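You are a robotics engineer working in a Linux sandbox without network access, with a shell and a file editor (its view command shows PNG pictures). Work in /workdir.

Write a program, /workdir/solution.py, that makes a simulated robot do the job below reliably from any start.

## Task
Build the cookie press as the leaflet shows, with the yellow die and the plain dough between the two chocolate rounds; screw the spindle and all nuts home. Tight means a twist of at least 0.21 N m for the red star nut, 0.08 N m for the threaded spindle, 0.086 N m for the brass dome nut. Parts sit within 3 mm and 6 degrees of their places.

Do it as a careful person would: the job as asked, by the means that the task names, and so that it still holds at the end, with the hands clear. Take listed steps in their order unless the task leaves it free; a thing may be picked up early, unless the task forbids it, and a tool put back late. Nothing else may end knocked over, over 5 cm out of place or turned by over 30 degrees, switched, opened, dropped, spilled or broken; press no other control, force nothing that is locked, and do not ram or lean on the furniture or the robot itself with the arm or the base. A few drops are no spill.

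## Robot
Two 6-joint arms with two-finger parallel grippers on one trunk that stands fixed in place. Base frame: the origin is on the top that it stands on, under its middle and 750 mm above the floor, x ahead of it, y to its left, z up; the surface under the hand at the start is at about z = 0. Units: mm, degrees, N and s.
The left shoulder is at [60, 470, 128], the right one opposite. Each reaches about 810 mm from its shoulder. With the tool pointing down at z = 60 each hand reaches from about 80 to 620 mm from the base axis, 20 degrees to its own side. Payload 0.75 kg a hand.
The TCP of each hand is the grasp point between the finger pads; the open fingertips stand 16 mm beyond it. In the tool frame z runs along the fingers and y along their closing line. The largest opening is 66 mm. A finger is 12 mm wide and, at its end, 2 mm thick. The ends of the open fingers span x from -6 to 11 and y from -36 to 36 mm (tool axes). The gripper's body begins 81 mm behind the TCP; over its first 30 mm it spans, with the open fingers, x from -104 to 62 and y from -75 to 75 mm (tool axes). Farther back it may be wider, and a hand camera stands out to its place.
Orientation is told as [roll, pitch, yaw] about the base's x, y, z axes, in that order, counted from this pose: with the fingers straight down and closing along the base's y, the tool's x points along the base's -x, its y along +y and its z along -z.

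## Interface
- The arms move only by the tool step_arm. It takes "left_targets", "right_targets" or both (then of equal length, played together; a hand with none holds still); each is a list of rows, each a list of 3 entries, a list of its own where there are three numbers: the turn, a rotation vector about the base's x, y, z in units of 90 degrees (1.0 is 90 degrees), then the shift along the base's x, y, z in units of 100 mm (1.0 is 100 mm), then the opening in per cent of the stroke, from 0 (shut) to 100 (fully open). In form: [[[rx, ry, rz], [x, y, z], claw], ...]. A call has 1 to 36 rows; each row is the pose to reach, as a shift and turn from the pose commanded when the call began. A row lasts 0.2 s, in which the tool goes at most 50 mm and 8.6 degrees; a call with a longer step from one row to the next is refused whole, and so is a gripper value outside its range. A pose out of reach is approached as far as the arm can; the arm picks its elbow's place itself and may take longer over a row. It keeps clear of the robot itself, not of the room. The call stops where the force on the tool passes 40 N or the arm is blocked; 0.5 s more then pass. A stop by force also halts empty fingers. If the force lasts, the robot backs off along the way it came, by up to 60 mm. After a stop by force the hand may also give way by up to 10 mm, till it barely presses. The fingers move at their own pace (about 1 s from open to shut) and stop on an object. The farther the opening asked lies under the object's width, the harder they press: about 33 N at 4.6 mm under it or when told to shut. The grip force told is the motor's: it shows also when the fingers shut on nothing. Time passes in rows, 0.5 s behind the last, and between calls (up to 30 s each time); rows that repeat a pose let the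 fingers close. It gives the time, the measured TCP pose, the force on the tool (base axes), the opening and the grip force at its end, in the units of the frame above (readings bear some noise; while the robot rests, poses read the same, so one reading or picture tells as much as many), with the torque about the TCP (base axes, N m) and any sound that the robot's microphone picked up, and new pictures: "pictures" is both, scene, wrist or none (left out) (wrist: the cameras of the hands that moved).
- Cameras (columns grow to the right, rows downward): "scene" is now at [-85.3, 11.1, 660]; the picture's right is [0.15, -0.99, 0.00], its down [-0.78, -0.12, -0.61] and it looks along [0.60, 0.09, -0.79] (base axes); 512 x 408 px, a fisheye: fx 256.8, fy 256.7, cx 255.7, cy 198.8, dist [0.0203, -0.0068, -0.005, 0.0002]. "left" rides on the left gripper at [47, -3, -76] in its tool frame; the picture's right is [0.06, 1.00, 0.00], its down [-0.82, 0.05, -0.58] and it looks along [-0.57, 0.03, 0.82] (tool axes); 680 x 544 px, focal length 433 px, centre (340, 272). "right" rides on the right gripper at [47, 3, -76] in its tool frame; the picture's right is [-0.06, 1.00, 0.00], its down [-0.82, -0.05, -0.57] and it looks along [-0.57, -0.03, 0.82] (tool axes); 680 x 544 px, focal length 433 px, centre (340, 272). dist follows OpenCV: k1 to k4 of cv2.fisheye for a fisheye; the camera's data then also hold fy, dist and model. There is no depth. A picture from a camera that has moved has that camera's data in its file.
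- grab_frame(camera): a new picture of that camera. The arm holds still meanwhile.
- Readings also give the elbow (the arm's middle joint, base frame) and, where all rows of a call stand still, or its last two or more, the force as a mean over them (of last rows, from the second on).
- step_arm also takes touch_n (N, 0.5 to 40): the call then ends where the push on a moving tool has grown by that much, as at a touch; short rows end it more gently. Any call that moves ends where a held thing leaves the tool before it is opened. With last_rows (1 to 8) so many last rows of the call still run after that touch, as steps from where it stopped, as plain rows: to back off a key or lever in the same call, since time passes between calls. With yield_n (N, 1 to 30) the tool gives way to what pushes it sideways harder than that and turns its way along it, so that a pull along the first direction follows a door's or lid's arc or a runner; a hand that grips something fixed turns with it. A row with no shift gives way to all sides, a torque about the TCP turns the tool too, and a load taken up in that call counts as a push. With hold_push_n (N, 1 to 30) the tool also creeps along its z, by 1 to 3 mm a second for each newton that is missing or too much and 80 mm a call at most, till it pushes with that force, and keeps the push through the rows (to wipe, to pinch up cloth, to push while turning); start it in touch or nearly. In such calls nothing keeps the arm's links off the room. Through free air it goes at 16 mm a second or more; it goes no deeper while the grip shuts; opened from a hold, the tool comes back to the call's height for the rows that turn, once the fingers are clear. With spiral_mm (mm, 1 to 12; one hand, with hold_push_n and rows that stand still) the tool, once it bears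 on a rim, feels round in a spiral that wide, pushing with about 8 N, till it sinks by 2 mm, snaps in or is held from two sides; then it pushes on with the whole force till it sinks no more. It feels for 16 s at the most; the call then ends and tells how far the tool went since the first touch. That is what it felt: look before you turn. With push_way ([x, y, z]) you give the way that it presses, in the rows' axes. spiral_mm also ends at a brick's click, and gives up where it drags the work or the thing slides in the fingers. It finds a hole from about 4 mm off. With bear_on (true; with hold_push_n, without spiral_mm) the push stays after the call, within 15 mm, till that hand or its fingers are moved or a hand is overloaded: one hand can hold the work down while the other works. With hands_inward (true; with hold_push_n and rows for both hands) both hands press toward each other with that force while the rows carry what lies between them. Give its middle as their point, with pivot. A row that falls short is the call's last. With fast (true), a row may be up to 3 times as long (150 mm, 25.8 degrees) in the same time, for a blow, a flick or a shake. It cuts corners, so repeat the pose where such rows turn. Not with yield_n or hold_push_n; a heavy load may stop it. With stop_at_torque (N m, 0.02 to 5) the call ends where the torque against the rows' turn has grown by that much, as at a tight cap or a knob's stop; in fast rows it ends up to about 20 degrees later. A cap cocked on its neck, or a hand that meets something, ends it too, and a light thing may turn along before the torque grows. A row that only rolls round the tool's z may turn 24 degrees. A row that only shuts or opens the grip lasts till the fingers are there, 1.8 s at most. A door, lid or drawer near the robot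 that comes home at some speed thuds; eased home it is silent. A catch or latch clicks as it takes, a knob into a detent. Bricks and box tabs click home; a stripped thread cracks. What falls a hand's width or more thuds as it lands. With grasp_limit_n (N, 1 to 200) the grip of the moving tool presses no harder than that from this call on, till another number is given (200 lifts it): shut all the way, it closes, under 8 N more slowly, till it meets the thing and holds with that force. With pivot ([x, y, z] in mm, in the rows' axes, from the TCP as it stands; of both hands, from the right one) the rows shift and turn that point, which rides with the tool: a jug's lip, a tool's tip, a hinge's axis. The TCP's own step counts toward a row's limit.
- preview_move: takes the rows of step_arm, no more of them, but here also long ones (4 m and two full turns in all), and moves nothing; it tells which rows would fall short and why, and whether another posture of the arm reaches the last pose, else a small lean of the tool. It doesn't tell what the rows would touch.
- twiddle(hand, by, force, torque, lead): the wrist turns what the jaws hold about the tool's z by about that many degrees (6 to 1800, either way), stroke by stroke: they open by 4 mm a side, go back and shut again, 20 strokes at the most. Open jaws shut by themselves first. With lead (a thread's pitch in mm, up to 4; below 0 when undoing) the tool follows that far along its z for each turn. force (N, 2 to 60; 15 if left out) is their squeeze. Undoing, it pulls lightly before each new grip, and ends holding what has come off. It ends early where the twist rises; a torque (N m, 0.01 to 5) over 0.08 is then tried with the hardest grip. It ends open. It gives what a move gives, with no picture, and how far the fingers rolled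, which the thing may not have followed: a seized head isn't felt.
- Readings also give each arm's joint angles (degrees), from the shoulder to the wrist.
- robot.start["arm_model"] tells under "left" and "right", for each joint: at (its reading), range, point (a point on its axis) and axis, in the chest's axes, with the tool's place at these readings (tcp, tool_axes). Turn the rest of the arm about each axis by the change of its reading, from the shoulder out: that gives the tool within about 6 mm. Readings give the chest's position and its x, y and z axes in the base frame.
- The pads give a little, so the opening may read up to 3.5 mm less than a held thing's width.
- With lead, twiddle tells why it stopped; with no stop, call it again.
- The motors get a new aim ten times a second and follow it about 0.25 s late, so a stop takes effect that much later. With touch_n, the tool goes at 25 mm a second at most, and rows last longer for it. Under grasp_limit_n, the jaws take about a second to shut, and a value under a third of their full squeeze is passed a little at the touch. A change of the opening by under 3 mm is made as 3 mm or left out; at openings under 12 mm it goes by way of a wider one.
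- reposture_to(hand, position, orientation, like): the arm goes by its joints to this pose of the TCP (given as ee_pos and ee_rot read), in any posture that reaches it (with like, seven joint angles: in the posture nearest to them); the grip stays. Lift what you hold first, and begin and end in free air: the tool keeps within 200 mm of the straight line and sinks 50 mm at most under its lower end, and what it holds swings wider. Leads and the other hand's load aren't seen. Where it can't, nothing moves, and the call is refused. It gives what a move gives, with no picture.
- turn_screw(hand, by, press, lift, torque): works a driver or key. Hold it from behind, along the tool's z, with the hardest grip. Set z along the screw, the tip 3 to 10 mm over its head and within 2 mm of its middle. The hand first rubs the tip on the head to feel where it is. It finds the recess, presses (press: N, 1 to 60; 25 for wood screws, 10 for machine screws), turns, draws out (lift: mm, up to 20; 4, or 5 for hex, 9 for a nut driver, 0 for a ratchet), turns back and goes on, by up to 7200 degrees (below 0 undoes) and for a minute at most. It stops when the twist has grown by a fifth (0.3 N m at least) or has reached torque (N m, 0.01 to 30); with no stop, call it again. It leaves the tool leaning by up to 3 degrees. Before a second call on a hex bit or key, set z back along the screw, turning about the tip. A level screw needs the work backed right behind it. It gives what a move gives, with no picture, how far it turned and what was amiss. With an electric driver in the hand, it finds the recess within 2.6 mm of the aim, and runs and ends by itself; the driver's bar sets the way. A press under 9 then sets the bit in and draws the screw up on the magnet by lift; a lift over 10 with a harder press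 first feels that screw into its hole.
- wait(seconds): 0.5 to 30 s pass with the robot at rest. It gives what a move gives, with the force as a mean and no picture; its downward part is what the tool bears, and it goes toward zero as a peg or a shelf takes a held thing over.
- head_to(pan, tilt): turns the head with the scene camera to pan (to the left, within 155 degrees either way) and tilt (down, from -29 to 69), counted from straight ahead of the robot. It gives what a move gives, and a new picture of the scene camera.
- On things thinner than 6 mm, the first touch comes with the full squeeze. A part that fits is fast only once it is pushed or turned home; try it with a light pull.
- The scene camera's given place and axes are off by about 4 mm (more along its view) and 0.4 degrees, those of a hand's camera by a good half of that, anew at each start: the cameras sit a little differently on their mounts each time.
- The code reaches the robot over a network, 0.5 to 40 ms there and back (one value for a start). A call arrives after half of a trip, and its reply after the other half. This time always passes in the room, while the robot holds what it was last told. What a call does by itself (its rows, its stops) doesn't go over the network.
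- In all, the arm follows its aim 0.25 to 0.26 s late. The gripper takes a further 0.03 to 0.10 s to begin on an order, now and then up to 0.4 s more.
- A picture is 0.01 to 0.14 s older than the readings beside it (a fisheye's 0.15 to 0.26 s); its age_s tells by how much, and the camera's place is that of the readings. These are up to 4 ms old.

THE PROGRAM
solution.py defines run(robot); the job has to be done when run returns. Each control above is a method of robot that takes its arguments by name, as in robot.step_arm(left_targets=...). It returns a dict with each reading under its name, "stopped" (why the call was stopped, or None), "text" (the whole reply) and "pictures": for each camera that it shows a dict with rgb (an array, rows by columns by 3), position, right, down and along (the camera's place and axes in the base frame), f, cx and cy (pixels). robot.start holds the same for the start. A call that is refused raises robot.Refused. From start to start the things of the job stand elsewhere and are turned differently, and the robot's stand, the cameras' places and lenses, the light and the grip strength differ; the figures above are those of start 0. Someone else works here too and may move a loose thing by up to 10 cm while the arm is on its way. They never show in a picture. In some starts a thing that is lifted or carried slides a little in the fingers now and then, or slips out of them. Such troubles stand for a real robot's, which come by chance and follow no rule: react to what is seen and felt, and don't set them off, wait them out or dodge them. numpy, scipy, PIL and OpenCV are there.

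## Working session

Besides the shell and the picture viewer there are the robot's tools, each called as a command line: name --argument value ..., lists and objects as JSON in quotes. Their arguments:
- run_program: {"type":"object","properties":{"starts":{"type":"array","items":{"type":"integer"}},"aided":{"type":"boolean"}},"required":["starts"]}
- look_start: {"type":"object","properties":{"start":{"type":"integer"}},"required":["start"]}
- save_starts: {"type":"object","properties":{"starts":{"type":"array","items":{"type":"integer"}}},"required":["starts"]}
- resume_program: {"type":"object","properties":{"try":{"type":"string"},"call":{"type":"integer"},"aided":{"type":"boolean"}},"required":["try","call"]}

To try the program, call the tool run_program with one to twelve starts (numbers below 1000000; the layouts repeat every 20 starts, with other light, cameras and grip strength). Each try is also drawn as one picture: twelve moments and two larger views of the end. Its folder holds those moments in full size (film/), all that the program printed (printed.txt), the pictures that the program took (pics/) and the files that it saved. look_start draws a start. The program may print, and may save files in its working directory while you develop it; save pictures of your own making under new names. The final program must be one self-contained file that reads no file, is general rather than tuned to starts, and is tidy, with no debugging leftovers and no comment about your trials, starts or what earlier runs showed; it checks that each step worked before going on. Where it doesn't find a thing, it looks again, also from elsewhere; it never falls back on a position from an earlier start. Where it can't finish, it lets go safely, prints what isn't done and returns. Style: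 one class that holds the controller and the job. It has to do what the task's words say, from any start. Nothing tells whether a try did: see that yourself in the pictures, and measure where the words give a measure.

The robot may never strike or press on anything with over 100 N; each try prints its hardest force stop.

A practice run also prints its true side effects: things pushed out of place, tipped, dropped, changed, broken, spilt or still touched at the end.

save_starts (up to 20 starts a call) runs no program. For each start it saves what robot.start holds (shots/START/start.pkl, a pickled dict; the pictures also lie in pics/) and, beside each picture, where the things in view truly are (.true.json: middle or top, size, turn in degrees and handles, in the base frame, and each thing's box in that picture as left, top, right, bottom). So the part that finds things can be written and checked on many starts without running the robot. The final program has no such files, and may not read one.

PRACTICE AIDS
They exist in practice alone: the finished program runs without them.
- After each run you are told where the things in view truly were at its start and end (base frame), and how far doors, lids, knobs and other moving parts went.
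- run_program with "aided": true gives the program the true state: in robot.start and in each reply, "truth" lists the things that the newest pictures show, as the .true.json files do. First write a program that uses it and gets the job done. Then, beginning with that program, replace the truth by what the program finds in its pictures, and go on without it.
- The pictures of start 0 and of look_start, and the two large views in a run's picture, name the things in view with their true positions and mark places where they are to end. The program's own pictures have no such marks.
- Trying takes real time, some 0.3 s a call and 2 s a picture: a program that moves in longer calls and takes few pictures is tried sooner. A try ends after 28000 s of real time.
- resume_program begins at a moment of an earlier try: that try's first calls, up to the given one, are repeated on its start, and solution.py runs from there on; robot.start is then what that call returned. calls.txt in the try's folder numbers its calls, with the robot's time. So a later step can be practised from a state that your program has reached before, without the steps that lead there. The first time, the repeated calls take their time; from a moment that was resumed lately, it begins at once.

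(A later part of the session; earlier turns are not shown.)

```bash
cd /workdir && cat exp/resurvey.py && ls runs | tail -20 && python mk.py 16 && timeout 500 ./py exp/resurvey.py 028_start10 028_start17 027_start25 2>&1 | tail -40
```

```text
# replays the survey of runs with the present code; writes runs/RUN/stateR.pkl
import dv
from dv import *
def work(run):
    log=load(run);it=iter(log[1:39]);out=[]
    dv.dbg=lambda *a: out.append(a) if a[0]=='search' and (a[1]=='spindle' or a[2]<.8*FORM(a[1]).clarity) else None
    s=CookiePress(Record(Refused=KeyError,start=full(log[0][2]),step_arm=lambda **k:full(next(it)[2])))
    try: s.survey()
    except StopIteration: out.append('HUNT')
    d={a:b for a,b in s.__dict__.items() if a not in('robot','reply','troubles')}
    d['things']={n:Record(**dict(t.__dict__,form=None,grasp=None)) for n,t in s.things.items()}
    pickle.dump(d,open(f'runs/{run}/stateR.pkl','wb'))
    return run,out
from multiprocessing import Pool
for r in Pool(2).imap(work,sys.argv[1:]): print(*r)
025_start7
025_start9
026_start22
026_start23
026_start24
026_start27
027_start20
027_start25
027_start29
027_start34
027_start35
027_start43
028_start10
028_start11
028_start12
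028_start13
028_start17
028_start26
028_start28
028_start36
028_start10 [('search', 'spindle', np.float64(0.49), (array([353.65, 238.21,  22.8 ]), np.float64(80.0)))]
028_start17 [('search', 'spindle', np.float64(0.47), (array([389.79, 484.43,  12.76]), np.float64(81.0)))]
027_start25 [('search', 'spindle', np.float64(0.56), (array([284.84, 403.57,  23.2 ]), np.float64(80.0)))]
```

```bash
cd /workdir && cat dev_log.py && cat mk.py && cp -r src /tmp/src029 && df -h /workdir /tmp | cat && du -sh runs
```

```text
# ---- development only
import pickle, time, traceback, builtins
class Stream:
    def __init__(s,n): s.name=n; s.f=None; s.n=0
    def append(s,x):
        s.f=s.f or open(s.name,'wb'); pickle.dump(x,s.f); s.f.flush(); s.n+=1
    def __len__(s): return s.n
class Logged:
    def __init__(s, robot):
        s.robot=robot; s.start=robot.start; s.Refused=robot.Refused; s.log=Stream('log.pkl'); s.log.append(('start',{},s.slim(robot.start))); s.f=open('log.txt','w'); s.t=robot.start['time_s']
    def slim(s,r):
        r=dict(r)
        if r.get('pictures'):
            r['pictures']={k:dict(v,rgb=cv2.imencode('.png',v['rgb'])[1].tobytes()) for k,v in r['pictures'].items()}
        return r
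    def __getattr__(s,n):
        def f(**k):
            if s.t>s.limit or s.t>3300: raise RuntimeError('step takes too long')
            try: r=getattr(s.robot,n)(**k)
            except s.Refused as e:
                s.log.append((n,k,'Refused: '+str(e))); raise
            s.log.append((n,k,s.slim(r))); s.t=r.get('time_s',s.t)
            odd=[l for l in r.get('text','').splitlines() if not l.startswith(('left','right','chest','head','time','truth'))]
            if odd: dbg('ODD',odd)
            return r
        return f
    t=0;limit=1e9
def dbg(*a):
    builtins.print('[%d %.0fs]'%(len(ROBOT.log)-1,ROBOT.t),*a,file=ROBOT.f,flush=True)
import os
FITS=Stream('fits.pkl')
def dbg_skip(*a): pass
def dbg_fit(s,thing,views,score,at):
    n=len(ROBOT.log)-1
    dbg('fit',thing.name,round(score,2),offset(at,thing.at),at[:3,3])
    FITS.append((n,thing.name,thing.at,at,score,{k:t.at for k,t in s.things.items()},[(v.call,v.arm.hand,v.camera,v.tool,v.arm.cast,cv2.imencode('.png',v.free)[1]) for v in views]))
def dbg_state(s,k):
    ROBOT.limit=ROBOT.t+520
    d={a:b for a,b in s.__dict__.items() if a not in('robot','reply','troubles')}
    d['things']={n:Record(**dict(t.__dict__,form=None,grasp=None)) for n,t in s.things.items()}
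    d['arms']=[Record(**dict(a.__dict__,load=a.load and a.load.name)) for a in s.arms]
    pickle.dump(d,open('state%s.pkl'%k,'wb'));dbg('STATE',k,'call',len(ROBOT.log)-1)
def restore(s,blob):
    import base64,zlib
    s.__dict__.update(pickle.loads(zlib.decompress(base64.b85decode(blob))))
    for n,t in s.things.items(): k=n.rstrip(' 12');t.form=FORMS[k];t.grasps=GRASPS.get(k,[None]);t.grasp=t.grasps[0];t.__dict__.setdefault('tight',False)
    for a in s.arms: a.load=a.load and s.things[a.load];a.__dict__.setdefault('pressed',0.)
    s.note(s.reply)
_vf=CookiePress.view_from
def _view_from(s,arm):
    v=_vf(s,arm);v.call=len(ROBOT.log)-1;return v
CookiePress.view_from=_view_from
def run(robot):
    global ROBOT
    np.set_printoptions(suppress=True,precision=2,linewidth=200)
    ROBOT=Logged(robot)
    try: main(ROBOT)
    except Exception: dbg("".join(l for l in traceback.format_exc().splitlines(True) if not l.startswith("    "))); builtins.print(traceback.format_exc()[-80:])
    import resource; dbg('END cpu',round(time.process_time()),'MB',resource.getrusage(0).ru_maxrss//1024)
def dbg_more(): pass
def dbg_roll(s,arm):
    r=s.reply;h=arm.hand
    t=[(x['centre'],x['yaw'],x['tilt']) for x in r.get('truth') or [] if ('nut' in x['name'] or 'spindle' in x['name']) and norm(np.array(x['centre'][:2])-arm.tool[:2,3])<25]
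    dbg('  roll q6 %.0f'%arm.joints[5],carry(arm.tool,Z*16).round(1),np.degrees(arm.tool[:2,2]).round(1),r[h+'_ft_force'],'T',r[h+'_ft_torque'][2],arm.width,*t)
def dbg_tight(s,arm,step):
    dbg('TIGHT',step.part,arm.load.at[2,3]-s.seat_of(step)[2,3])
    if PROBE and s.reply.get('truth') and step.part in ('spindle','dome nut'):
        def yaw():
            r=ROBOT.grab_frame(camera='scene');return [(x['name'][-7:],x['centre'][2],x['yaw']) for x in r.get('truth') or [] if 'spindle' in x['name'] or 'dome' in x['name'] or 'hand' in x['name']]
        dbg('PROBE before',yaw())
        s.regrip(arm,step,carry(arm.tool,Z*13),arm.joints[5]-50 if arm.joints[5]>0 else arm.joints[5]-1)
        dbg('PROBE after',yaw());T=[]
        for _ in range(10):
            T.append(s.wind(arm,2,0))
            if T[-1]>.26: break
        dbg('PROBE',T,yaw())
PROBE=False
# python mk.py LAST [run_dir:STATE[:LAST][:snippet.py] ...]  dev build: fresh starts run steps -1..LAST; resumed ones pick the saved state that matches the arms
import sys,os,zlib,base64,re
s='def steps(s,a,b):\n    for k in range(a,b+1):\n        dbg_state(s,k)\n        s.fetch_base() if k<0 else s.fit_part(LEAFLET[k])\n    dbg_state(s,b+1)\n'
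if 'def persist' in open('src/80_job.py').read(): s=s.replace('s.fetch_base() if k<0 else s.fit_part(LEAFLET[k])','s.persist(s.fetch_base,FOOTING) if k<0 else s.persist(s.fit_part,LEAFLET[k])')
s+='def main(robot):\n    s=CookiePress(robot)\n'
for a in sys.argv[2:]:
    d,k,*rest=a.split(':');d='runs/'+d
    line=re.findall(r'\[(\d+) (\d+)s\] STATE %s call'%k,open(d+'/log.txt').read())[-1];print(d,k,'call',line[0],'(add the resumed calls)' ,'t',line[1])
    s+='    if abs(robot.start["time_s"]-%s)<9:\n'%line[1]
    s+='        restore(s,%r)\n'%base64.b85encode(zlib.compress(open(f'{d}/state{k}.pkl','rb').read())).decode()
    if len(rest)>1: s+=''.join('        '+l for l in open(rest[1]))
    else: s+=f'        steps(s,{k},{rest[0] if rest else 16})\n'
    s+='        return\n'
s+=f'    assert robot.start["time_s"]<1,robot.start["time_s"]\n    '+('s.build()\n    if not s.things["piston"].parent and s.things["cradle"].parent: steps(s,9,16)\n' if sys.argv[1]=='16' else f's.survey()\n    steps(s,-1,{sys.argv[1]})\n')
open('/tmp/main.py','w').write(s);os.system('python build.py /tmp/main.py')
Filesystem      Size  Used Avail Use% Mounted on
/dev/vda        252G  9.2G   73G  12% /
/dev/vda        252G  9.2G   73G  12% /
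7.1G	runs
```

```bash
cd /workdir && ls runs | tail -3 && python mk.py 16 && wc -l solution.py && tail -12 solution.py
```

```text
028_start26
028_start28
028_start36
2081 solution.py
        dbg('PROBE',T,yaw())
PROBE=False
def steps(s,a,b):
    for k in range(a,b+1):
        dbg_state(s,k)
        s.persist(s.fetch_base,FOOTING) if k<0 else s.persist(s.fit_part,LEAFLET[k])
    dbg_state(s,b+1)
def main(robot):
    s=CookiePress(robot)
    assert robot.start["time_s"]<1,robot.start["time_s"]
    s.build()
    if not s.things["piston"].parent and s.things["cradle"].parent: steps(s,9,16)
```

run_program --starts '[21,45,30,54,37,18,39]' --aided true

```text
start 21: the program ran to its end; ended at 2048 s after 1597 calls; force stops 0; side effects: none; picture: runs/029_start21/film.png
truly, at the start (base frame, mm): cookie press base middle [418.0, 47.0, 101.0], turned -101.0 degrees; drip dish middle [317.0, -117.0, 18.0], turned -90.0 degrees; cradle plate middle [307.0, 366.0, 15.0], turned 85.0 degrees; brass die cup middle [468.0, -196.0, 25.0], turned 168.0 degrees; yellow flower die middle [317.0, -261.0, 15.0], turned -90.0 degrees; clear press barrel middle [473.0, -117.0, 50.0], turned -90.0 degrees; chocolate dough round middle [395.0, -189.0, 21.0], turned -90.0 degrees; plain dough round middle [376.0, -258.0, 21.0], turned 110.0 degrees; chocolate dough round middle [395.0, -333.0, 21.0], turned -90.0 degrees; white piston middle [473.0, -261.0, 23.0], turned -90.0 degrees; spacer tube middle [480.0, 400.0, 65.0], turned -90.0 degrees; spacer tube middle [480.0, 345.0, 65.0], turned -90.0 degrees; press bridge middle [393.0, 342.0, 20.0], turned -90.0 degrees; black hand grip middle [419.0, 484.0, 6.0], turned 83.0 degrees; red star nut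 middle [329.0, 219.0, 19.0], turned 54.0 degrees; red star nut middle [442.0, 365.0, 19.0], turned -87.0 degrees
truly, at the end (base frame, mm): cookie press base middle [157.0, 55.0, 101.0], turned -16.0 degrees; cradle plate middle [157.0, 56.0, 57.0], turned 164.0 degrees; brass die cup middle [157.0, 56.0, 67.0], turned -103.0 degrees; yellow flower die middle [158.0, 56.0, 69.0], turned -16.0 degrees; clear press barrel middle [157.0, 56.0, 114.0], turned -57.0 degrees; chocolate dough round middle [157.0, 55.0, 85.0], turned -56.0 degrees; plain dough round middle [156.0, 55.0, 107.0], turned 161.0 degrees; chocolate dough round middle [157.0, 56.0, 129.0], turned -41.0 degrees; white piston middle [157.0, 55.0, 153.0], turned -36.0 degrees; spacer tube middle [219.0, 37.0, 117.0], turned -134.0 degrees; spacer tube middle [96.0, 72.0, 117.0], turned -156.0 degrees; press bridge middle [157.0, 55.0, 182.0], turned -17.0 degrees; black hand grip middle [157.0, 55.0, 238.0], turned -49.0 degrees; red star nut middle [219.0, 37.0, 194.0], turned 40.0 degrees; red star nut middle [96.0, 73.0, 194.0], turned -174.0 degrees; threaded spindle middle [157.0, 55.0, 211.0], turned 171.0 degrees
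The cookie press is built.

start 45: the program ran to its end; ended at 2403 s after 1784 calls; force stops 0; side effects: none; picture: runs/029_start45/film.png
truly, at the start (base frame, mm): cookie press base middle [395.0, 142.0, 101.0], turned -91.0 degrees; drip dish middle [238.0, 9.0, 18.0], turned 180.0 degrees; cradle plate middle [242.0, 524.0, 14.0], turned 127.0 degrees; brass die cup middle [345.0, -17.0, 25.0], turned -90.0 degrees; yellow flower die middle [267.0, -161.0, 15.0], turned -90.0 degrees; clear press barrel middle [423.0, -17.0, 50.0], turned -90.0 degrees; chocolate dough round middle [345.0, -89.0, 21.0], turned -90.0 degrees; plain dough round middle [360.0, -152.0, 21.0], turned 89.0 degrees; chocolate dough round middle [354.0, -221.0, 21.0], turned 83.0 degrees; white piston middle [426.0, -112.0, 23.0], turned -83.0 degrees; spacer tube middle [430.0, 500.0, 65.0], turned -90.0 degrees; spacer tube middle [430.0, 445.0, 65.0], turned -90.0 degrees; press bridge middle [343.0, 442.0, 20.0], turned -90.0 degrees; black hand grip middle [420.0, 317.0, 16.0], turned -90.0 degrees; red star nut middle [258.0, 333.0, 19.0], turned -173.0 degrees; red star nut middle [320.0, 329.0, 19.0], turned 132.0 degrees
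truly, at the end (base frame, mm): cookie press base middle [157.0, 63.0, 101.0], turned 26.0 degrees; cradle plate middle [157.0, 62.0, 57.0], turned -154.0 degrees; brass die cup middle [157.0, 61.0, 67.0], turned -170.0 degrees; clear press barrel middle [156.0, 62.0, 114.0], turned -175.0 degrees; white piston middle [157.0, 62.0, 153.0], turned -53.0 degrees; spacer tube middle [100.0, 34.0, 117.0], turned -174.0 degrees; press bridge middle [158.0, 63.0, 182.0], turned -154.0 degrees; black hand grip middle [158.0, 62.0, 238.0], turned -164.0 degrees; red star nut middle [99.0, 35.0, 194.0], turned 79.0 degrees; red star nut middle [215.0, 90.0, 194.0], turned 102.0 degrees; threaded spindle middle [158.0, 63.0, 211.0], turned 173.0 degrees; brass dome nut middle [158.0, 63.0, 255.0], turned -124.0 degrees; green tea towel middle [288.0, -409.0, 21.0], its own corners [[374.0, -512.0, 7.0], [255.0, -427.0, 1.0], [186.0, -326.0, 35.0], [401.0, -447.0, 18.0]], 19% lying open; press parts board middle [345.0, 405.0, 17.0], turned -90.0 degrees; blue bar die middle [267.0, -233.0, 15.0], turned -90.0 degrees; green pastry board middle [345.0, -125.0, 5.0], turned -90.0 degrees
The cookie press is built.

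start 30: the program ran to its end; ended at 2141 s after 1687 calls; force stops 0; side effects: none; picture: runs/029_start30/film.png
truly, at the start (base frame, mm): cookie press base middle [268.0, 108.0, 101.0], turned -159.0 degrees; drip dish middle [261.0, -77.0, 18.0], turned -91.0 degrees; cradle plate middle [260.0, 395.0, 15.0], turned -91.0 degrees; brass die cup middle [339.0, -78.0, 25.0], turned -91.0 degrees; yellow flower die middle [258.0, -221.0, 15.0], turned -91.0 degrees; clear press barrel middle [417.0, -80.0, 50.0], turned -91.0 degrees; chocolate dough round middle [338.0, -150.0, 21.0], turned -91.0 degrees; plain dough round middle [336.0, -222.0, 21.0], turned -91.0 degrees; chocolate dough round middle [335.0, -294.0, 21.0], turned -91.0 degrees; white piston middle [396.0, -209.0, 23.0], turned 53.0 degrees; spacer tube middle [426.0, 450.0, 65.0], turned -91.0 degrees; spacer tube middle [425.0, 395.0, 65.0], turned -91.0 degrees; press bridge middle [338.0, 394.0, 20.0], turned -91.0 degrees; black hand grip middle [413.0, 267.0, 16.0], turned -91.0 degrees; red star nut middle [328.0, 523.0, 9.0], turned 147.0 degrees; red star nut middle [436.0, 496.0, 9.0], turned -17.0 degrees
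truly, at the end (base frame, mm): cookie press base middle [186.0, 51.0, 101.0], turned -141.0 degrees; cradle plate middle [186.0, 52.0, 57.0], turned -141.0 degrees; brass die cup middle [186.0, 53.0, 67.0], turned -70.0 degrees; clear press barrel middle [186.0, 52.0, 114.0], turned -74.0 degrees; white piston middle [186.0, 52.0, 153.0], turned 77.0 degrees; spacer tube middle [235.0, 91.0, 117.0], turned -153.0 degrees; spacer tube middle [136.0, 11.0, 117.0], turned -148.0 degrees; press bridge middle [186.0, 52.0, 182.0], turned -141.0 degrees; black hand grip middle [186.0, 52.0, 238.0], turned -118.0 degrees; red star nut middle [136.0, 11.0, 194.0], turned 33.0 degrees; red star nut middle [236.0, 92.0, 194.0], turned -5.0 degrees; threaded spindle middle [186.0, 52.0, 211.0], turned 97.0 degrees; brass dome nut middle [186.0, 52.0, 255.0], turned -72.0 degrees; green tea towel middle [289.0, -459.0, 21.0], its own corners [[374.0, -562.0, 7.0], [255.0, -477.0, 1.0], [187.0, -376.0, 35.0], [401.0, -497.0, 18.0]], 19% lying open; blue bar die middle [257.0, -293.0, 15.0], turned -91.0 degrees; press parts board middle [339.0, 357.0, 17.0], turned -91.0 degrees
The cookie press is built.

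start 54: the program ran to its end; ended at 889 s after 437 calls; force stops 0; side effects: none; picture: runs/029_start54/film.png
truly, at the start (base frame, mm): cookie press base middle [263.0, -20.0, 101.0], turned -169.0 degrees; drip dish middle [261.0, -168.0, 18.0], turned -90.0 degrees; cradle plate middle [249.0, 306.0, 15.0], turned 104.0 degrees; brass die cup middle [339.0, -168.0, 25.0], turned -90.0 degrees; yellow flower die middle [260.0, -312.0, 15.0], turned -90.0 degrees; clear press barrel middle [414.0, -215.0, 50.0], turned 41.0 degrees; chocolate dough round middle [328.0, -238.0, 21.0], turned -53.0 degrees; plain dough round middle [338.0, -312.0, 21.0], turned -90.0 degrees; chocolate dough round middle [322.0, -378.0, 21.0], turned -154.0 degrees; white piston middle [460.0, -374.0, 20.0], turned 48.0 degrees; spacer tube middle [430.0, 350.0, 65.0], turned -90.0 degrees; spacer tube middle [430.0, 295.0, 65.0], turned -90.0 degrees; press bridge middle [343.0, 292.0, 20.0], turned -90.0 degrees; black hand grip middle [396.0, 155.0, 16.0], turned 32.0 degrees; red star nut middle [260.0, 163.0, 19.0], turned -90.0 degrees; red star nut middle [311.0, 157.0, 19.0], turned -86.0 degrees
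truly, at the end (base frame, mm): cookie press base middle [157.0, 55.0, 101.0], turned 150.0 degrees; drip dish middle [158.0, 54.0, 22.0], turned -24.0 degrees; cradle plate middle [157.0, 55.0, 57.0], turned 150.0 degrees; brass die cup middle [151.0, 68.0, 77.0], turned -140.0 degrees; yellow flower die middle [139.0, -103.0, 5.0], turned -58.0 degrees; clear press barrel middle [414.0, -215.0, 50.0], turned 41.0 degrees; chocolate dough round middle [328.0, -238.0, 21.0], turned -53.0 degrees; plain dough round middle [338.0, -312.0, 21.0], turned -90.0 degrees; chocolate dough round middle [322.0, -378.0, 21.0], turned -154.0 degrees; white piston middle [460.0, -374.0, 20.0], turned 48.0 degrees; spacer tube middle [430.0, 350.0, 65.0], turned -90.0 degrees; spacer tube middle [430.0, 295.0, 65.0], turned -90.0 degrees; press bridge middle [343.0, 292.0, 20.0], turned -90.0 degrees; black hand grip middle [396.0, 155.0, 16.0], turned 32.0 degrees; red star nut middle [260.0, 163.0, 19.0], turned -90.0 degrees; red star nut middle [311.0, 157.0, 19.0], turned -86.0 degrees
    ^^^^^^^^^^^^^^^^^^^^^^^^^^^^^^^^^^^^^^^^^
RuntimeError: step takes too long

start 37: the program ran to its end; ended at 1553 s after 1112 calls; force stops 0; side effects: pr spindle is still touched; picture: runs/029_start37/film.png
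truly, at the start (base frame, mm): cookie press base middle [380.0, 30.0, 101.0], turned 18.0 degrees; drip dish middle [317.0, -117.0, 18.0], turned -90.0 degrees; cradle plate middle [302.0, 352.0, 15.0], turned -90.0 degrees; brass die cup middle [395.0, -117.0, 25.0], turned -90.0 degrees; yellow flower die middle [317.0, -261.0, 15.0], turned -90.0 degrees; clear press barrel middle [467.0, -137.0, 50.0], turned 14.0 degrees; chocolate dough round middle [395.0, -189.0, 21.0], turned -90.0 degrees; plain dough round middle [395.0, -261.0, 21.0], turned -90.0 degrees; chocolate dough round middle [395.0, -333.0, 21.0], turned -90.0 degrees; white piston middle [469.0, -241.0, 23.0], turned 126.0 degrees; spacer tube middle [468.0, 409.0, 65.0], turned -90.0 degrees; spacer tube middle [467.0, 354.0, 65.0], turned -90.0 degrees; press bridge middle [371.0, 332.0, 20.0], turned 95.0 degrees; black hand grip middle [443.0, 208.0, 16.0], turned -17.0 degrees; red star nut middle [297.0, 223.0, 19.0], turned -90.0 degrees; red star nut middle [359.0, 223.0, 19.0], turned -90.0 degrees
truly, at the end (base frame, mm): cookie press base middle [175.0, 59.0, 101.0], turned -18.0 degrees; drip dish middle [175.0, 58.0, 22.0], turned -13.0 degrees; cradle plate middle [175.0, 59.0, 57.0], turned -18.0 degrees; brass die cup middle [175.0, 59.0, 67.0], turned 12.0 degrees; clear press barrel middle [174.0, 59.0, 114.0], turned 40.0 degrees; chocolate dough round middle [173.0, 60.0, 85.0], turned -61.0 degrees; plain dough round middle [176.0, 59.0, 107.0], turned -51.0 degrees; chocolate dough round middle [175.0, 60.0, 129.0], turned -25.0 degrees; white piston middle [175.0, 59.0, 153.0], turned 176.0 degrees; spacer tube middle [235.0, 39.0, 117.0], turned -136.0 degrees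; spacer tube middle [114.0, 80.0, 117.0], turned -146.0 degrees; press bridge middle [175.0, 59.0, 182.0], turned 162.0 degrees; black hand grip middle [443.0, 208.0, 16.0], turned -17.0 degrees; red star nut middle [235.0, 39.0, 194.0], turned -146.0 degrees; red star nut middle [114.0, 79.0, 194.0], turned -155.0 degrees; threaded spindle middle [446.0, 296.0, 92.0], turned 48.0 degrees
Gave up: the holder is no longer there. Not in place: spindle, hand grip, dome nut.
The hands are not yet clear: the holder is no longer there.
The hands are not yet clear: the holder is no longer there.
The hands are not yet clear: the holder is no longer there.

start 18: the program ran to its end; ended at 2217 s after 1707 calls; force stops 0; side effects: none; picture: runs/029_start18/film.png
truly, at the start (base frame, mm): cookie press base middle [283.0, 69.0, 101.0], turned 173.0 degrees; drip dish middle [263.0, -119.0, 18.0], turned -91.0 degrees; cradle plate middle [265.0, 342.0, 15.0], turned -90.0 degrees; brass die cup middle [341.0, -120.0, 25.0], turned -91.0 degrees; yellow flower die middle [261.0, -263.0, 15.0], turned -91.0 degrees; clear press barrel middle [423.0, -139.0, 50.0], turned -90.0 degrees; chocolate dough round middle [340.0, -192.0, 21.0], turned -91.0 degrees; plain dough round middle [339.0, -264.0, 21.0], turned -91.0 degrees; chocolate dough round middle [338.0, -336.0, 21.0], turned -91.0 degrees; white piston middle [416.0, -322.0, 23.0], turned -55.0 degrees; spacer tube middle [430.0, 400.0, 65.0], turned -90.0 degrees; spacer tube middle [430.0, 345.0, 65.0], turned -90.0 degrees; press bridge middle [343.0, 342.0, 20.0], turned -90.0 degrees; black hand grip middle [255.0, 203.0, 16.0], turned 100.0 degrees; red star nut middle [340.0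, 476.0, 9.0], turned -94.0 degrees; red star nut middle [322.0, 213.0, 19.0], turned -90.0 degrees
truly, at the end (base frame, mm): cookie press base middle [162.0, 57.0, 101.0], turned -150.0 degrees; cradle plate middle [162.0, 57.0, 57.0], turned -150.0 degrees; brass die cup middle [162.0, 57.0, 67.0], turned -59.0 degrees; clear press barrel middle [162.0, 58.0, 114.0], turned -75.0 degrees; white piston middle [162.0, 57.0, 153.0], turned 5.0 degrees; spacer tube middle [106.0, 24.0, 117.0], turned -157.0 degrees; spacer tube middle [218.0, 89.0, 117.0], turned -138.0 degrees; press bridge middle [162.0, 56.0, 182.0], turned -150.0 degrees; black hand grip middle [162.0, 56.0, 238.0], turned 65.0 degrees; red star nut middle [106.0, 25.0, 194.0], turned 143.0 degrees; red star nut middle [217.0, 89.0, 194.0], turned -135.0 degrees; threaded spindle middle [162.0, 56.0, 211.0], turned 77.0 degrees; brass dome nut middle [162.0, 56.0, 255.0], turned -147.0 degrees; blue bar die middle [260.0, -335.0, 15.0], turned -91.0 degrees; green tea towel middle [289.0, -509.0, 21.0], its own corners [[374.0, -612.0, 7.0], [255.0, -527.0, 1.0], [187.0, -426.0, 35.0], [401.0, -547.0, 18.0]], 19% lying open; press parts board middle [345.0, 305.0, 17.0], turned -90.0 degrees
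The cookie press is built.

start 39: the program ran to its end; ended at 2326 s after 1742 calls; force stops 0; side effects: none; picture: runs/029_start39/film.png
truly, at the start (base frame, mm): cookie press base middle [361.0, 47.0, 101.0], turned -91.0 degrees; drip dish middle [293.0, -96.0, 18.0], turned -77.0 degrees; cradle plate middle [315.0, 342.0, 15.0], turned -90.0 degrees; brass die cup middle [399.0, -98.0, 25.0], turned -93.0 degrees; yellow flower die middle [317.0, -261.0, 15.0], turned -90.0 degrees; clear press barrel middle [482.0, -184.0, 50.0], turned 13.0 degrees; chocolate dough round middle [376.0, -188.0, 21.0], turned 108.0 degrees; plain dough round middle [395.0, -261.0, 21.0], turned -90.0 degrees; chocolate dough round middle [395.0, -333.0, 21.0], turned -90.0 degrees; white piston middle [504.0, -278.0, 23.0], turned 135.0 degrees; spacer tube middle [480.0, 400.0, 65.0], turned -90.0 degrees; spacer tube middle [480.0, 345.0, 65.0], turned -90.0 degrees; press bridge middle [393.0, 342.0, 20.0], turned -90.0 degrees; black hand grip middle [302.0, 199.0, 16.0], turned -107.0 degrees; red star nut middle [438.0, 335.0, 19.0], turned 82.0 degrees; red star nut middle [478.0, 197.0, 19.0], turned 24.0 degrees
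truly, at the end (base frame, mm): cookie press base middle [157.0, 52.0, 101.0], turned -36.0 degrees; drip dish middle [157.0, 52.0, 22.0], turned -33.0 degrees; cradle plate middle [157.0, 53.0, 57.0], turned -36.0 degrees; brass die cup middle [157.0, 52.0, 67.0], turned -16.0 degrees; yellow flower die middle [157.0, 51.0, 69.0], turned -42.0 degrees; clear press barrel middle [157.0, 51.0, 114.0], turned 92.0 degrees; chocolate dough round middle [155.0, 52.0, 129.0], turned 140.0 degrees; plain dough round middle [155.0, 52.0, 107.0], turned -44.0 degrees; chocolate dough round middle [158.0, 51.0, 85.0], turned -25.0 degrees; white piston middle [156.0, 51.0, 153.0], turned -177.0 degrees; spacer tube middle [106.0, 90.0, 117.0], turned -165.0 degrees; spacer tube middle [209.0, 14.0, 117.0], turned -134.0 degrees; press bridge middle [157.0, 52.0, 182.0], turned -37.0 degrees; black hand grip middle [157.0, 52.0, 238.0], turned -175.0 degrees; red star nut middle [106.0, 90.0, 194.0], turned 18.0 degrees; red star nut middle [209.0, 14.0, 194.0], turned -99.0 degrees
The cookie press is built.
```

```bash
cd /workdir && ./sm 029 12
```

```text
== 029_start18 -1@74 0@186 -1@265 1@265 2@342 3@466 4@536 5@617 6@683 7@742 8@803 9@861 10@955 11@1048 12@1115 13@1324 14@1536 15@1831 16@1886 
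[190 356s] SETBACK yellow die the yellow die is no longer there
[249 446s] SETBACK yellow die the yellow die is not on its seat
The cookie press is built.
== 029_start21 -1@76 0@204 -1@282 1@282 2@349 3@403 4@475 5@539 6@603 7@665 8@729 9@780 10@855 11@934 12@990 13@1194 14@1403 15@1653 16@1716 
The cookie press is built.
== 029_start30 -1@76 0@216 -1@299 1@299 2@369 3@430 4@487 5@554 6@616 7@679 8@744 9@809 10@899 11@981 12@1046 13@1257 14@1472 15@1739 16@1798 
The cookie press is built.
== 029_start37 -1@75 0@183 -1@267 1@267 2@334 3@388 4@462 5@535 6@595 7@656 8@722 9@785 10@869 11@954 12@1009 13@1214 14@1429 
[1064 1465s] SETBACK spindle the holder is no longer there
[1070 1476s] SETBACK spindle the holder is no longer there
[1076 1487s] SETBACK spindle the holder is no longer there
[1082 1498s] SETBACK spindle the holder is no longer there
[1088 1510s] SETBACK spindle the holder is no longer there
[1094 1521s] SETBACK spindle the holder is no longer there
The hands are not yet clear: the holder is no longer there.
The hands are not yet clear: the holder is no longer there.
== 029_start39 -1@75 0@206 -1@289 1@289 2@408 3@491 4@586 5@655 6@726 7@788 8@851 9@915 10@1001 11@1077 12@1144 13@1362 14@1583 15@1883 16@1943 
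[160 316s] SETBACK cradle stopped in row 5 (left hand): the held thing left the tool; the commanded pose is now the measured one
[267 472s] SETBACK yellow die the yellow die is not on its seat
[1461 2020s] replanned True
[1710 2266s] SETBACK dome nut the dome nut is not on its seat
The cookie press is built.
== 029_start45 -1@75 0@207 -1@294 1@334 2@428 3@494 4@571 5@639 6@709 7@767 8@828 9@898 10@971 11@1057 12@1122 13@1341 14@1559 15@1829 16@1901 
[1431 1981s] replanned True
[1456 2021s] replanned True
[1486 2073s] SETBACK dome nut the dome nut does not go in
The cookie press is built.
== 029_start54 -1@77 0@150 -1@234 1@234 2@310 3@368 
[218 398s] SETBACK cup stopped in row 10 (right hand): the held thing left the tool; the commanded pose is now the measured one
[255 478s] replanned True
[305 536s] SETBACK cup the cup is not on its seat
[331 592s] replanned True
[367 640s] SETBACK cup the cup is not on its seat
RuntimeError: step takes too long
RuntimeError: step takes too long
```

```bash
cd /workdir && ./lv 029_start54 | grep -v option | sed -n '20,200p' | cut -c1-220
```

```text
[38 77s] search piston 0.8 (array([455.76,-373.62, 21.06]),np.float64(32))
[38 77s] search dome nut 0.85 (array([391.9 ,-368.61, 21.19]),np.float64(0))
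[38 77s] search spacer 1 0.79 (array([422.25,350.34, 64.59]),np.float64(0))
[38 77s] search spacer 2 0.79 (array([422.59,295.36, 64.42]),np.float64(0))
[38 77s] search barrel 0.75 (array([409.2 ,-214.34, 49.37]),np.float64(0))
[38 77s] search holder 0.81 (array([423.04,230.06, 21.49]),np.float64(0))
[38 77s] search spindle 0.47 (array([409.12,399.99, 13.94]),np.float64(94))
[38 77s] level [-0.05 0.02 -0.21] [-1.42 0.06 0.61 0.24 -0.01 0.31 -0.17 -0.11 -0.91 -0.23 -0.05 -0.25 0.35 0.27 0.93 -0.16 -0.41 -0.18 -0.29]
[38 77s] STATE -1 call 38
[38 77s] base [257.14 -19.38 -1.27] 10.73809797867952 88.3398059715785
[38 77s] stroke 15 left [-58. 29. 10. -70. 50. 114.] [-94.97 102.87 0.] [158.72 47.82 -1.27] -21.780656943266262
[38 77s] travel left 18 1 [-54. 25. 12. -67. 54. 113.]
[40 112s] fit base 0.89 [0.49 -0.68 -0.02 -0.04 -0.06 0.44] [257.62 -20.05 -1.29]
[42 116s] feel [-8.08 -11.72 -11.42 0.23 0.31 0.4] 0.0 [-3.1,5.8,2.1] 32.0
[43 117s] feel [-4.26 -5.33 -6.74 0.32 0.1 0.05] 0.0 [-2.6,3.3,2.6] 32.0
[44 118s] feel [-1.24 -1.64 -1.04 0.33 0.09 -0.17] 0.0 [-1.7,4.7,2.4] 32.0
[45 118s] feel [0.13 -0.74 1.59 -0.19 0.07 0.24] 0.0 [-2,6,1] 32.0
[45 118s] settle [0.13 -0.74 1.59 -0.19 0.07 0.24]
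[46 120s] settle [-0.89 -0.12 1.32 -0.16 0.12 0.06]
[47 120s] settle [-0.82 0.45 0.76 -0.03 -0.04 -0.16]
[48 121s] settle [1.06 -0.13 0.06 -0.03 -0.4 0.24]
[49 122s] settle [0.84 0.22 -0.16 0.13 -0.36 0.18]
[50 123s] settle [-0.92 0.42 1.23 -0.02 0.32 0.04]
[51 124s] settle [-0.93 0.96 0.67 0.11 0.16 -0.08]
[52 125s] settle [0.43 -0.14 0.88 -0.07 0.06 0.26]
[53 126s] gripped base 17.8 26.8
[54 127s] feel [-91.54 95.39 -0.3 0.1 0.24 -0.76] 0.7 [7.8,-15,-7.9] 17.8
[55 128s] feel [-87.69 87.15 -0.68 0.2 0.13 -1.11] 0.1 [9.1,-12.3,-6.9] 17.8
[56 129s] feel [-82.94 79.48 -0.27 0.34 0.06 -1.26] 0.0 [9.6,-12,-6.8] 17.4
[57 130s] feel [-78.49 72.31 -0.63 0.01 0.44 -0.93] 0.0 [12.9,-10.1,-7.3] 17.6
[58 131s] feel [-72.6 66.52 -0.62 -0.23 0.6 -1.05] 0.1 [13.2,-9.5,-6.9] 17.6
[59 132s] feel [-65.67 61.96 -0.34 0.05 0.22 -1.25] 0.4 [15.5,-7.8,-0.3] 17.8
[60 133s] feel [-55.94 56.01 -0.7 -0.01 0.27 -0.68] 0.0 [14.9,-6.3,0.4] 17.8
[61 134s] feel [-45.81 48.99 -0.55 -0.1 -0.09 -0.13] 0.0 [13.1,-6.5,0.2] 17.8
[62 135s] feel [-35.74 41.58 -0.49 -0.04 -0.25 -0.01] 0.0 [13,-6.2,0] 17.8
[63 136s] feel [-26.86 32.75 -0.39 0.1 0.06 0.34] 0.0 [14.8,-7.9,0.1] 17.8
[64 137s] feel [-17.8 23.96 -0.18 0.02 0.06 0.28] 0.0 [13.4,-7.7,-0.5] 17.8
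[65 138s] feel [-9.94 14.86 -0.31 -0.05 -0.09 0.18] 0.0 [13.4,-10.4,0.9] 17.8
[66 138s] feel [-3.11 5.99 0.03 0.09 -0.14 0.13] 0.0 [13.8,-9.2,-0.3] 17.6
[67 139s] feel [2.58 0.27 0.16 -0.03 -0.34 0.22] 0.0 [13.2,-10,0.2] 17.4
[69 142s] travel left 18 1 [-46. -2. 28. -33. 60. 92.]
[71 146s] travel left 18 1 [-77. -8. 21. 0. 64. 2.]
[73 150s] search base 0.86 (array([157.43, 57.2 ,100.33]),np.float64(0))
[73 150s] base [157.5 57.17 -0.67] 154.753509932474 3.9280981344084505
[73 150s] STATE 0 call 73
[73 150s] travel left 18 2 [-92. 33. -26. 28. 67. -69.]
[75 161s] review cup 1.01
[75 161s] review red die 0.9
[75 161s] review dish 0.96
[75 161s] review chocolate dough 1 0.85
[75 161s] within dish [-184.4 161.67 -4.19] 0.0
[75 161s] travel left 18 2 [-21. -29. 19. 1. 97. -21.]
[76 169s] travel right 18 1 [57. 8. 20. -0. 62. 13.]
[78 172s] fit dish 0.78 [0.42 0.36 -0.52 -0. 0. -0.] [255.74 -167.34 8.77]
[80 175s] feel [-0.79 -1.05 -15.89 0.22 -0.03 -0.14] 0.0 [1.6,0.6,3.8] 65.9
[81 176s] feel [-0.36 -0.53 -8.42 0.23 -0.03 -0.14] 0.0 [0.3,1,3.5] 65.9
[82 177s] feel [0.16 0.19 -1.14 0.23 -0.03 -0.14] 0.0 [1.7,0.9,2.6] 65.9
[83 178s] feel [-0.88 -1.59 0.56 -0.12 0.19 -0.04] 0.0 [1.1,1,1.6] 65.9
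[83 178s] settle [-0.88 -1.59 0.56 -0.12 0.19 -0.04]
[84 179s] settle [0.27 -0.64 0.55 0.09 -0.03 -0.04]
[85 180s] settle [0.5 0.19 0.74 0.23 -0.17 -0.04]
[86 181s] gripped dish 55.0 26.6
[87 183s] travel right 10 4 [79. 42. -32. -0. 79. -34.]
[89 195s] fit dish 0.67 [0.95 -0.23 0.11 -0.25 -0.78 0.09] [156.11 57.81 37.29]
[89 195s] travel right 10 3 [82. 30. -22. -0. 81. -31.]
[91 199s] fit dish 0.68 [-0.07 0.35 -0.29 0.32 0.15 0.02] [126.22 20.29 91.94]
[91 199s] travel right 10 2 [78. 43. -38. -0. 84. -35.]
[93 205s] fit dish 0.68 [-0.2 -0.06 0.07 -0.11 -0.45 -0.04] [168.26 63.95 56.83]
[93 205s] fit base 0.84 [-0.49 0.02 -0.44 -0.1 0.04 -0.18] [157.01 57.19 -1.1]
[93 205s] travel right 18 1 [79. 43. -32. 0. 79. -35.]
[95 209s] feel [-0.94 1.3 -3.31 0.14 0.01 0.1] 0.0 [2.9,11.5,-0.7] 55.0
[96 210s] feel [0.65 0.69 0.68 0.12 -0.44 -0.] 0.0 [0.1,-3,0.6] 55.0
[96 210s] settle [0.65 0.69 0.68 0.12 -0.44 -0.]
[97 211s] settle [0.74 1.03 0.78 0.21 -0.4 -0.]
[98 212s] settle [0.42 -0.41 0.9 -0.15 -0.34 -0.]
[99 213s] trim [-1.34 -0.36 -0.1]
[100 214s] trim [0.43 -0.82 -0.]
[101 215s] trim [0.35 -0.26 -0.]
[101 215s] feel [0.35 -0.26 -1.62 -0.02 -0.39 -0.] 0.0 [0.9,3.7,1.9] 55.0
[102 216s] trim [0.35 -0.26 -0.]
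[102 216s] feel [0.35 -0.26 -1.52 -0.02 -0.39 -0.] 1.1 [0.1,0.3,1.4] 55.0
[103 217s] trim [-0.18 0.21 -0.1]
[103 217s] feel [-0.18 0.21 -0.53 0.18 -0.09 -0.1] 0.9 [-2.3,-8.3,0.4] 55.0
[103 217s] entered dish 2.0 [0.18 -0.21 0.53 -0.18 0.09 0.1]
[104 218s] trim [-0.18 0.19 0.]
[104 218s] lowered dish [0.18 -0.21 0.53 -0.18 0.08 -0.]
[107 221s] travel right 10 4 [78. 40. -44. 10. 93. 90.]
[110 234s] fit dish 0.82 [0.32 -0.48 -0.58 0.8 -0.94 0.26] [157.33 56.74 12.32]
[110 234s] within dish [-0.49 0.3 -0.58] 1.2
[110 234s] STATE -1 call 110
[110 234s] base [157.01 57.19 -1.1] 154.57044745302824 4.168909026128581
[110 234s] STATE 1 call 110
[110 234s] within cradle [30.1 -260.65 -40.32] 0.1
[110 234s] travel right 18 2 [78. 43. -43. -2. 60. 4.]
[112 240s] review cradle 1.07
[112 240s] review bridge 0.99
[112 240s] within cradle [30.1 -260.65 -40.32] 0.1
[112 240s] travel right 18 2 [20. -29. 19. -0. 99. 21.]
[113 246s] travel left 18 1 [-44. -11. 43. 1. 55. 31.]
[115 250s] fit cradle 0.88 [1.13 0.71 -0.48 0.03 0.01 -0.15] [242.88 306.25 9.59]
[117 253s] feel [-0.61 -0.42 -17.36 0.07 -0.02 0.63] 0.0 [1.9,0.5,3.1] 65.4
[118 254s] feel [0.66 -0.97 -7.65 -0.06 -0.1 -0.29] 0.0 [-0.3,1.6,0.5] 65.4
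[119 254s] feel [-0.54 0.11 -2.38 0.18 0.17 -0.02] 0.0 [0.6,-1.3,2.6] 65.4
[120 255s] feel [-0.83 0.89 0.02 0.2 0.07 -0.02] 0.0 [-0.8,-1.2,2] 65.4
[120 255s] settle [-0.83 0.89 0.02 0.2 0.07 -0.02]
[121 256s] settle [1.19 -0.92 0.02 -0.31 -0.37 -0.]
[122 257s] settle [-0.07 -0.6 0.16 -0.17 -0.13 -0.01]
[123 258s] gripped cradle 57.4 26.7
[124 260s] travel left 18 2 [-76. 14. -21. 1. 94. -51.]
[126 265s] fit cradle 0.84 [0.08 0.24 -0.39 -0.08 -0.09 0.37] [158.8 56.66 220.12]
[126 265s] travel left 18 2 [-82. 5. -7. 1. 89. -57.]
[128 268s] fit cradle 0.84 [0.16 0.11 0.01 -0.08 0.01 0.08] [108.24 92.36 213.81]
[128 268s] travel left 18 1 [-83. 9. -12. 1. 91. -59.]
[130 271s] fit cradle 0.83 [0.19 -0.14 0.1 -0.01 0.01 0.01] [99.86 71.22 214.78]
[130 271s] fit base 0.84 [0.08 -0.29 -0.17 0.01 -0.03 0.06] [157.09 56.9 -1.27]
[130 271s] travel left 18 2 [-76. 14. -20. 0. 93. -51.]
[132 276s] feel [0.99 0.53 -4.5 -0.17 0.03 -0.19] 0.0 [0.7,-3.5,0] 57.4
[133 277s] feel [0.95 0.28 0.64 -0.39 0. 0.2] 0.0 [-0.5,-0.1,-0.1] 57.4
[133 277s] settle [0.95 0.28 0.64 -0.39 0. 0.2]
[134 278s] settle [0.69 -0.13 0.71 -0.43 -0.09 0.2]
[135 279s] settle [0.59 -0.13 0.71 -0.43 -0.09 0.2]
[136 280s] trim [0.39 0.33 0.1]
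[136 280s] feel [0.39 0.33 -5.75 -0.3 -0.04 0.1] 1.7 [-0.4,0.8,0.1] 57.4
[137 280s] trim [0.08 0.62 0.09]
[138 282s] trim [0.17 0.49 0.09]
[138 282s] feel [0.17 0.49 -4.16 -0.39 0. 0.09] 1.3 [-1.1,-1.3,0.2] 57.4
[139 282s] trim [-0.57 0.59 0.08]
[140 283s] trim [-0.57 0.59 0.08]
[141 284s] trim [-0.37 0.3 -0.03]
[141 284s] feel [-0.37 0.3 1.27 -0.35 0.1 -0.03] 0.0 [2.2,-10.4,0.8] 57.4
[142 285s] feel [-0.25 -0.24 -0.08 -0.48 0.05 -0.03] 0.0 [2,-9.6,1] 57.4
[142 285s] entered cradle 5.9 [0.25 0.24 144.08 0.48 -0.05 0.03]
[143 286s] feel [-0.29 -0.12 -98.84 -0.35 0.1 -0.05] 0.0 [3.6,-9.1,1] 57.4
[144 287s] feel [-0.31 -0.25 -92.04 -0.35 0.1 -0.07] 0.0 [2,-8.5,0.2] 57.4
[145 288s] feel [-0.34 -0.27 -85.94 -0.35 0.1 -0.09] 0.0 [2.1,-9.3,0.7] 57.4
[146 289s] feel [-0.26 -0.89 -79.04 -0.35 0.1 -0.11] 0.0 [3.3,-8.6,-0.1] 57.4
[147 290s] feel [-0.32 -0.33 -73.15 -0.08 0.2 -0.12] 0.0 [1.8,-7.2,0.4] 57.4
[148 291s] feel [-0.33 -0.63 -66.54 0.01 0.16 -0.14] 0.0 [1.3,-5.9,0.2] 57.4
[149 292s] feel [-0.18 -0.81 -60.9 0.14 0.21 -0.16] 0.0 [1.7,-5.3,0.4] 57.4
[150 293s] feel [-0.11 -0.76 -54.75 0.36 0.22 -0.17] 0.0 [1.2,-4.6,0.1] 57.4
[151 294s] feel [0.25 -0.82 -48.79 0.58 0.23 -0.18] 0.0 [1.1,-5.6,0.1] 57.4
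[152 294s] feel [0.21 -1. -43.95 0.71 0.28 -0.19] 0.0 [0.1,-2.3,0.8] 57.4
[153 295s] feel [0.24 -0.84 -38.66 0.98 0.38 -0.2] 0.0 [-0.3,-2.1,-0.3] 57.4
[154 296s] feel [0.79 -1.03 -32.16 0.76 0.15 -0.22] 0.0 [0.7,-1.4,0.5] 57.4
[155 297s] feel [0.66 -1.02 -24.69 0.63 0.1 -0.14] 0.0 [-0.3,-1.2,0.7] 57.4
[156 298s] feel [0.15 -0.81 -18.17 0.48 0.29 -0.16] 0.0 [-0.6,-1.2,0.5] 57.4
[157 299s] feel [0.02 -0.94 -11.56 0.48 0.29 -0.18] 0.0 [-0.3,-1,0.8] 57.4
[158 300s] feel [-0.13 -1. -4.05 0.48 0.29 -0.1] 0.0 [0.5,-1.1,1.7] 57.4
[159 301s] feel [0.14 -0.92 -0.85 0.48 0.3 -0.11] 0.0 [-0.2,-0.2,2.1] 57.4
[159 301s] lowered cradle [-0.14 0.92 0.85 -0.48 -0.3 0.11]
[162 304s] travel left 18 2 [-66. 2. 10. -8. 69. 58.]
[164 310s] fit cradle 0.91 [-0.15 0.48 0.03 -0.01 -0.08 -0.] [156.91 57.49 50.76]
[164 310s] within cradle [0.34 -0.37 0.03] 0.1
[164 310s] STATE 2 call 164
[164 310s] within yellow die [-78.79 -143.82 -12.93] 0.0
[164 310s] travel left 18 1 [-21. -29. 19. 1. 97. -21.]
[165 316s] travel right 18 1 [39. -20. 26. 0. 94. 3.]
[167 319s] review yellow die 1.0
[167 319s] review red die 0.93
[167 319s] review blue die 0.93
[167 319s] review chocolate dough 1 0.87
[167 319s] review chocolate dough 2 0.72
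[167 319s] review plain dough 0.83
[167 319s] within yellow die [-78.79 -143.82 -12.93] 0.0
[167 319s] travel right 18 1 [40. -3. 34. -1. 68. -3.]
[169 324s] fit yellow die 0.89 [0.46 0.32 -0.47 -0. 0. -0.03] [255.14 -311.67 9.8]
[171 326s] feel [-1.12 -1.71 -10.33 0.8 -0.74 -0.47] 0.0 [1.3,0.9,2.4] 59.0
[172 327s] feel [0.62 -1.25 -2.09 0.03 -0.23 -0.33] 0.0 [0.9,1.4,1.5] 59.0
[173 328s] feel [0.24 0.42 -0.3 0.03 -0.23 -0.03] 0.0 [0.4,2.1,2.9] 59.0
[173 328s] settle [0.24 0.42 -0.3 0.03 -0.23 -0.03]
[174 330s] gripped yellow die 43.4 26.6
[175 331s] travel right 18 2 [48. 22. -2. -1. 79. -1.]
[177 335s] fit yellow die 0.79 [0.6 -0.31 -0.6 -0.77 0.79 0.] [335.78 -168.65 60.63]
[177 335s] travel right 18 2 [49. 12. 15. -0. 72. 0.]
[179 338s] fit yellow die 0.81 [0.04 -0.05 -0.09 0.29 -0.29 0.04] [287.47 -204.91 55.1]
[179 338s] travel right 18 2 [45. 24. -9. -1. 84. -4.]
[181 342s] fit yellow die 0.8 [0.18 -0.03 0.03 0.1 -0.14 0.06] [362.21 -170.14 79.4]
[181 342s] fit cup 0.85 [0.4 0.15 -0.29 -0.03 0. -0.] [333.87 -168.03 9.92]
[181 342s] travel right 18 1 [48. 22. -1. -1. 77. -1.]
[183 346s] feel [0.01 1.84 -4.78 0.11 -0.29 -0.18] 0.0 [1.6,0,3.5] 43.4
[184 347s] feel [0.22 0.3 -0.01 0.25 -0.28 -0.1] 0.0 [0.9,-0.7,1.9] 43.4
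```

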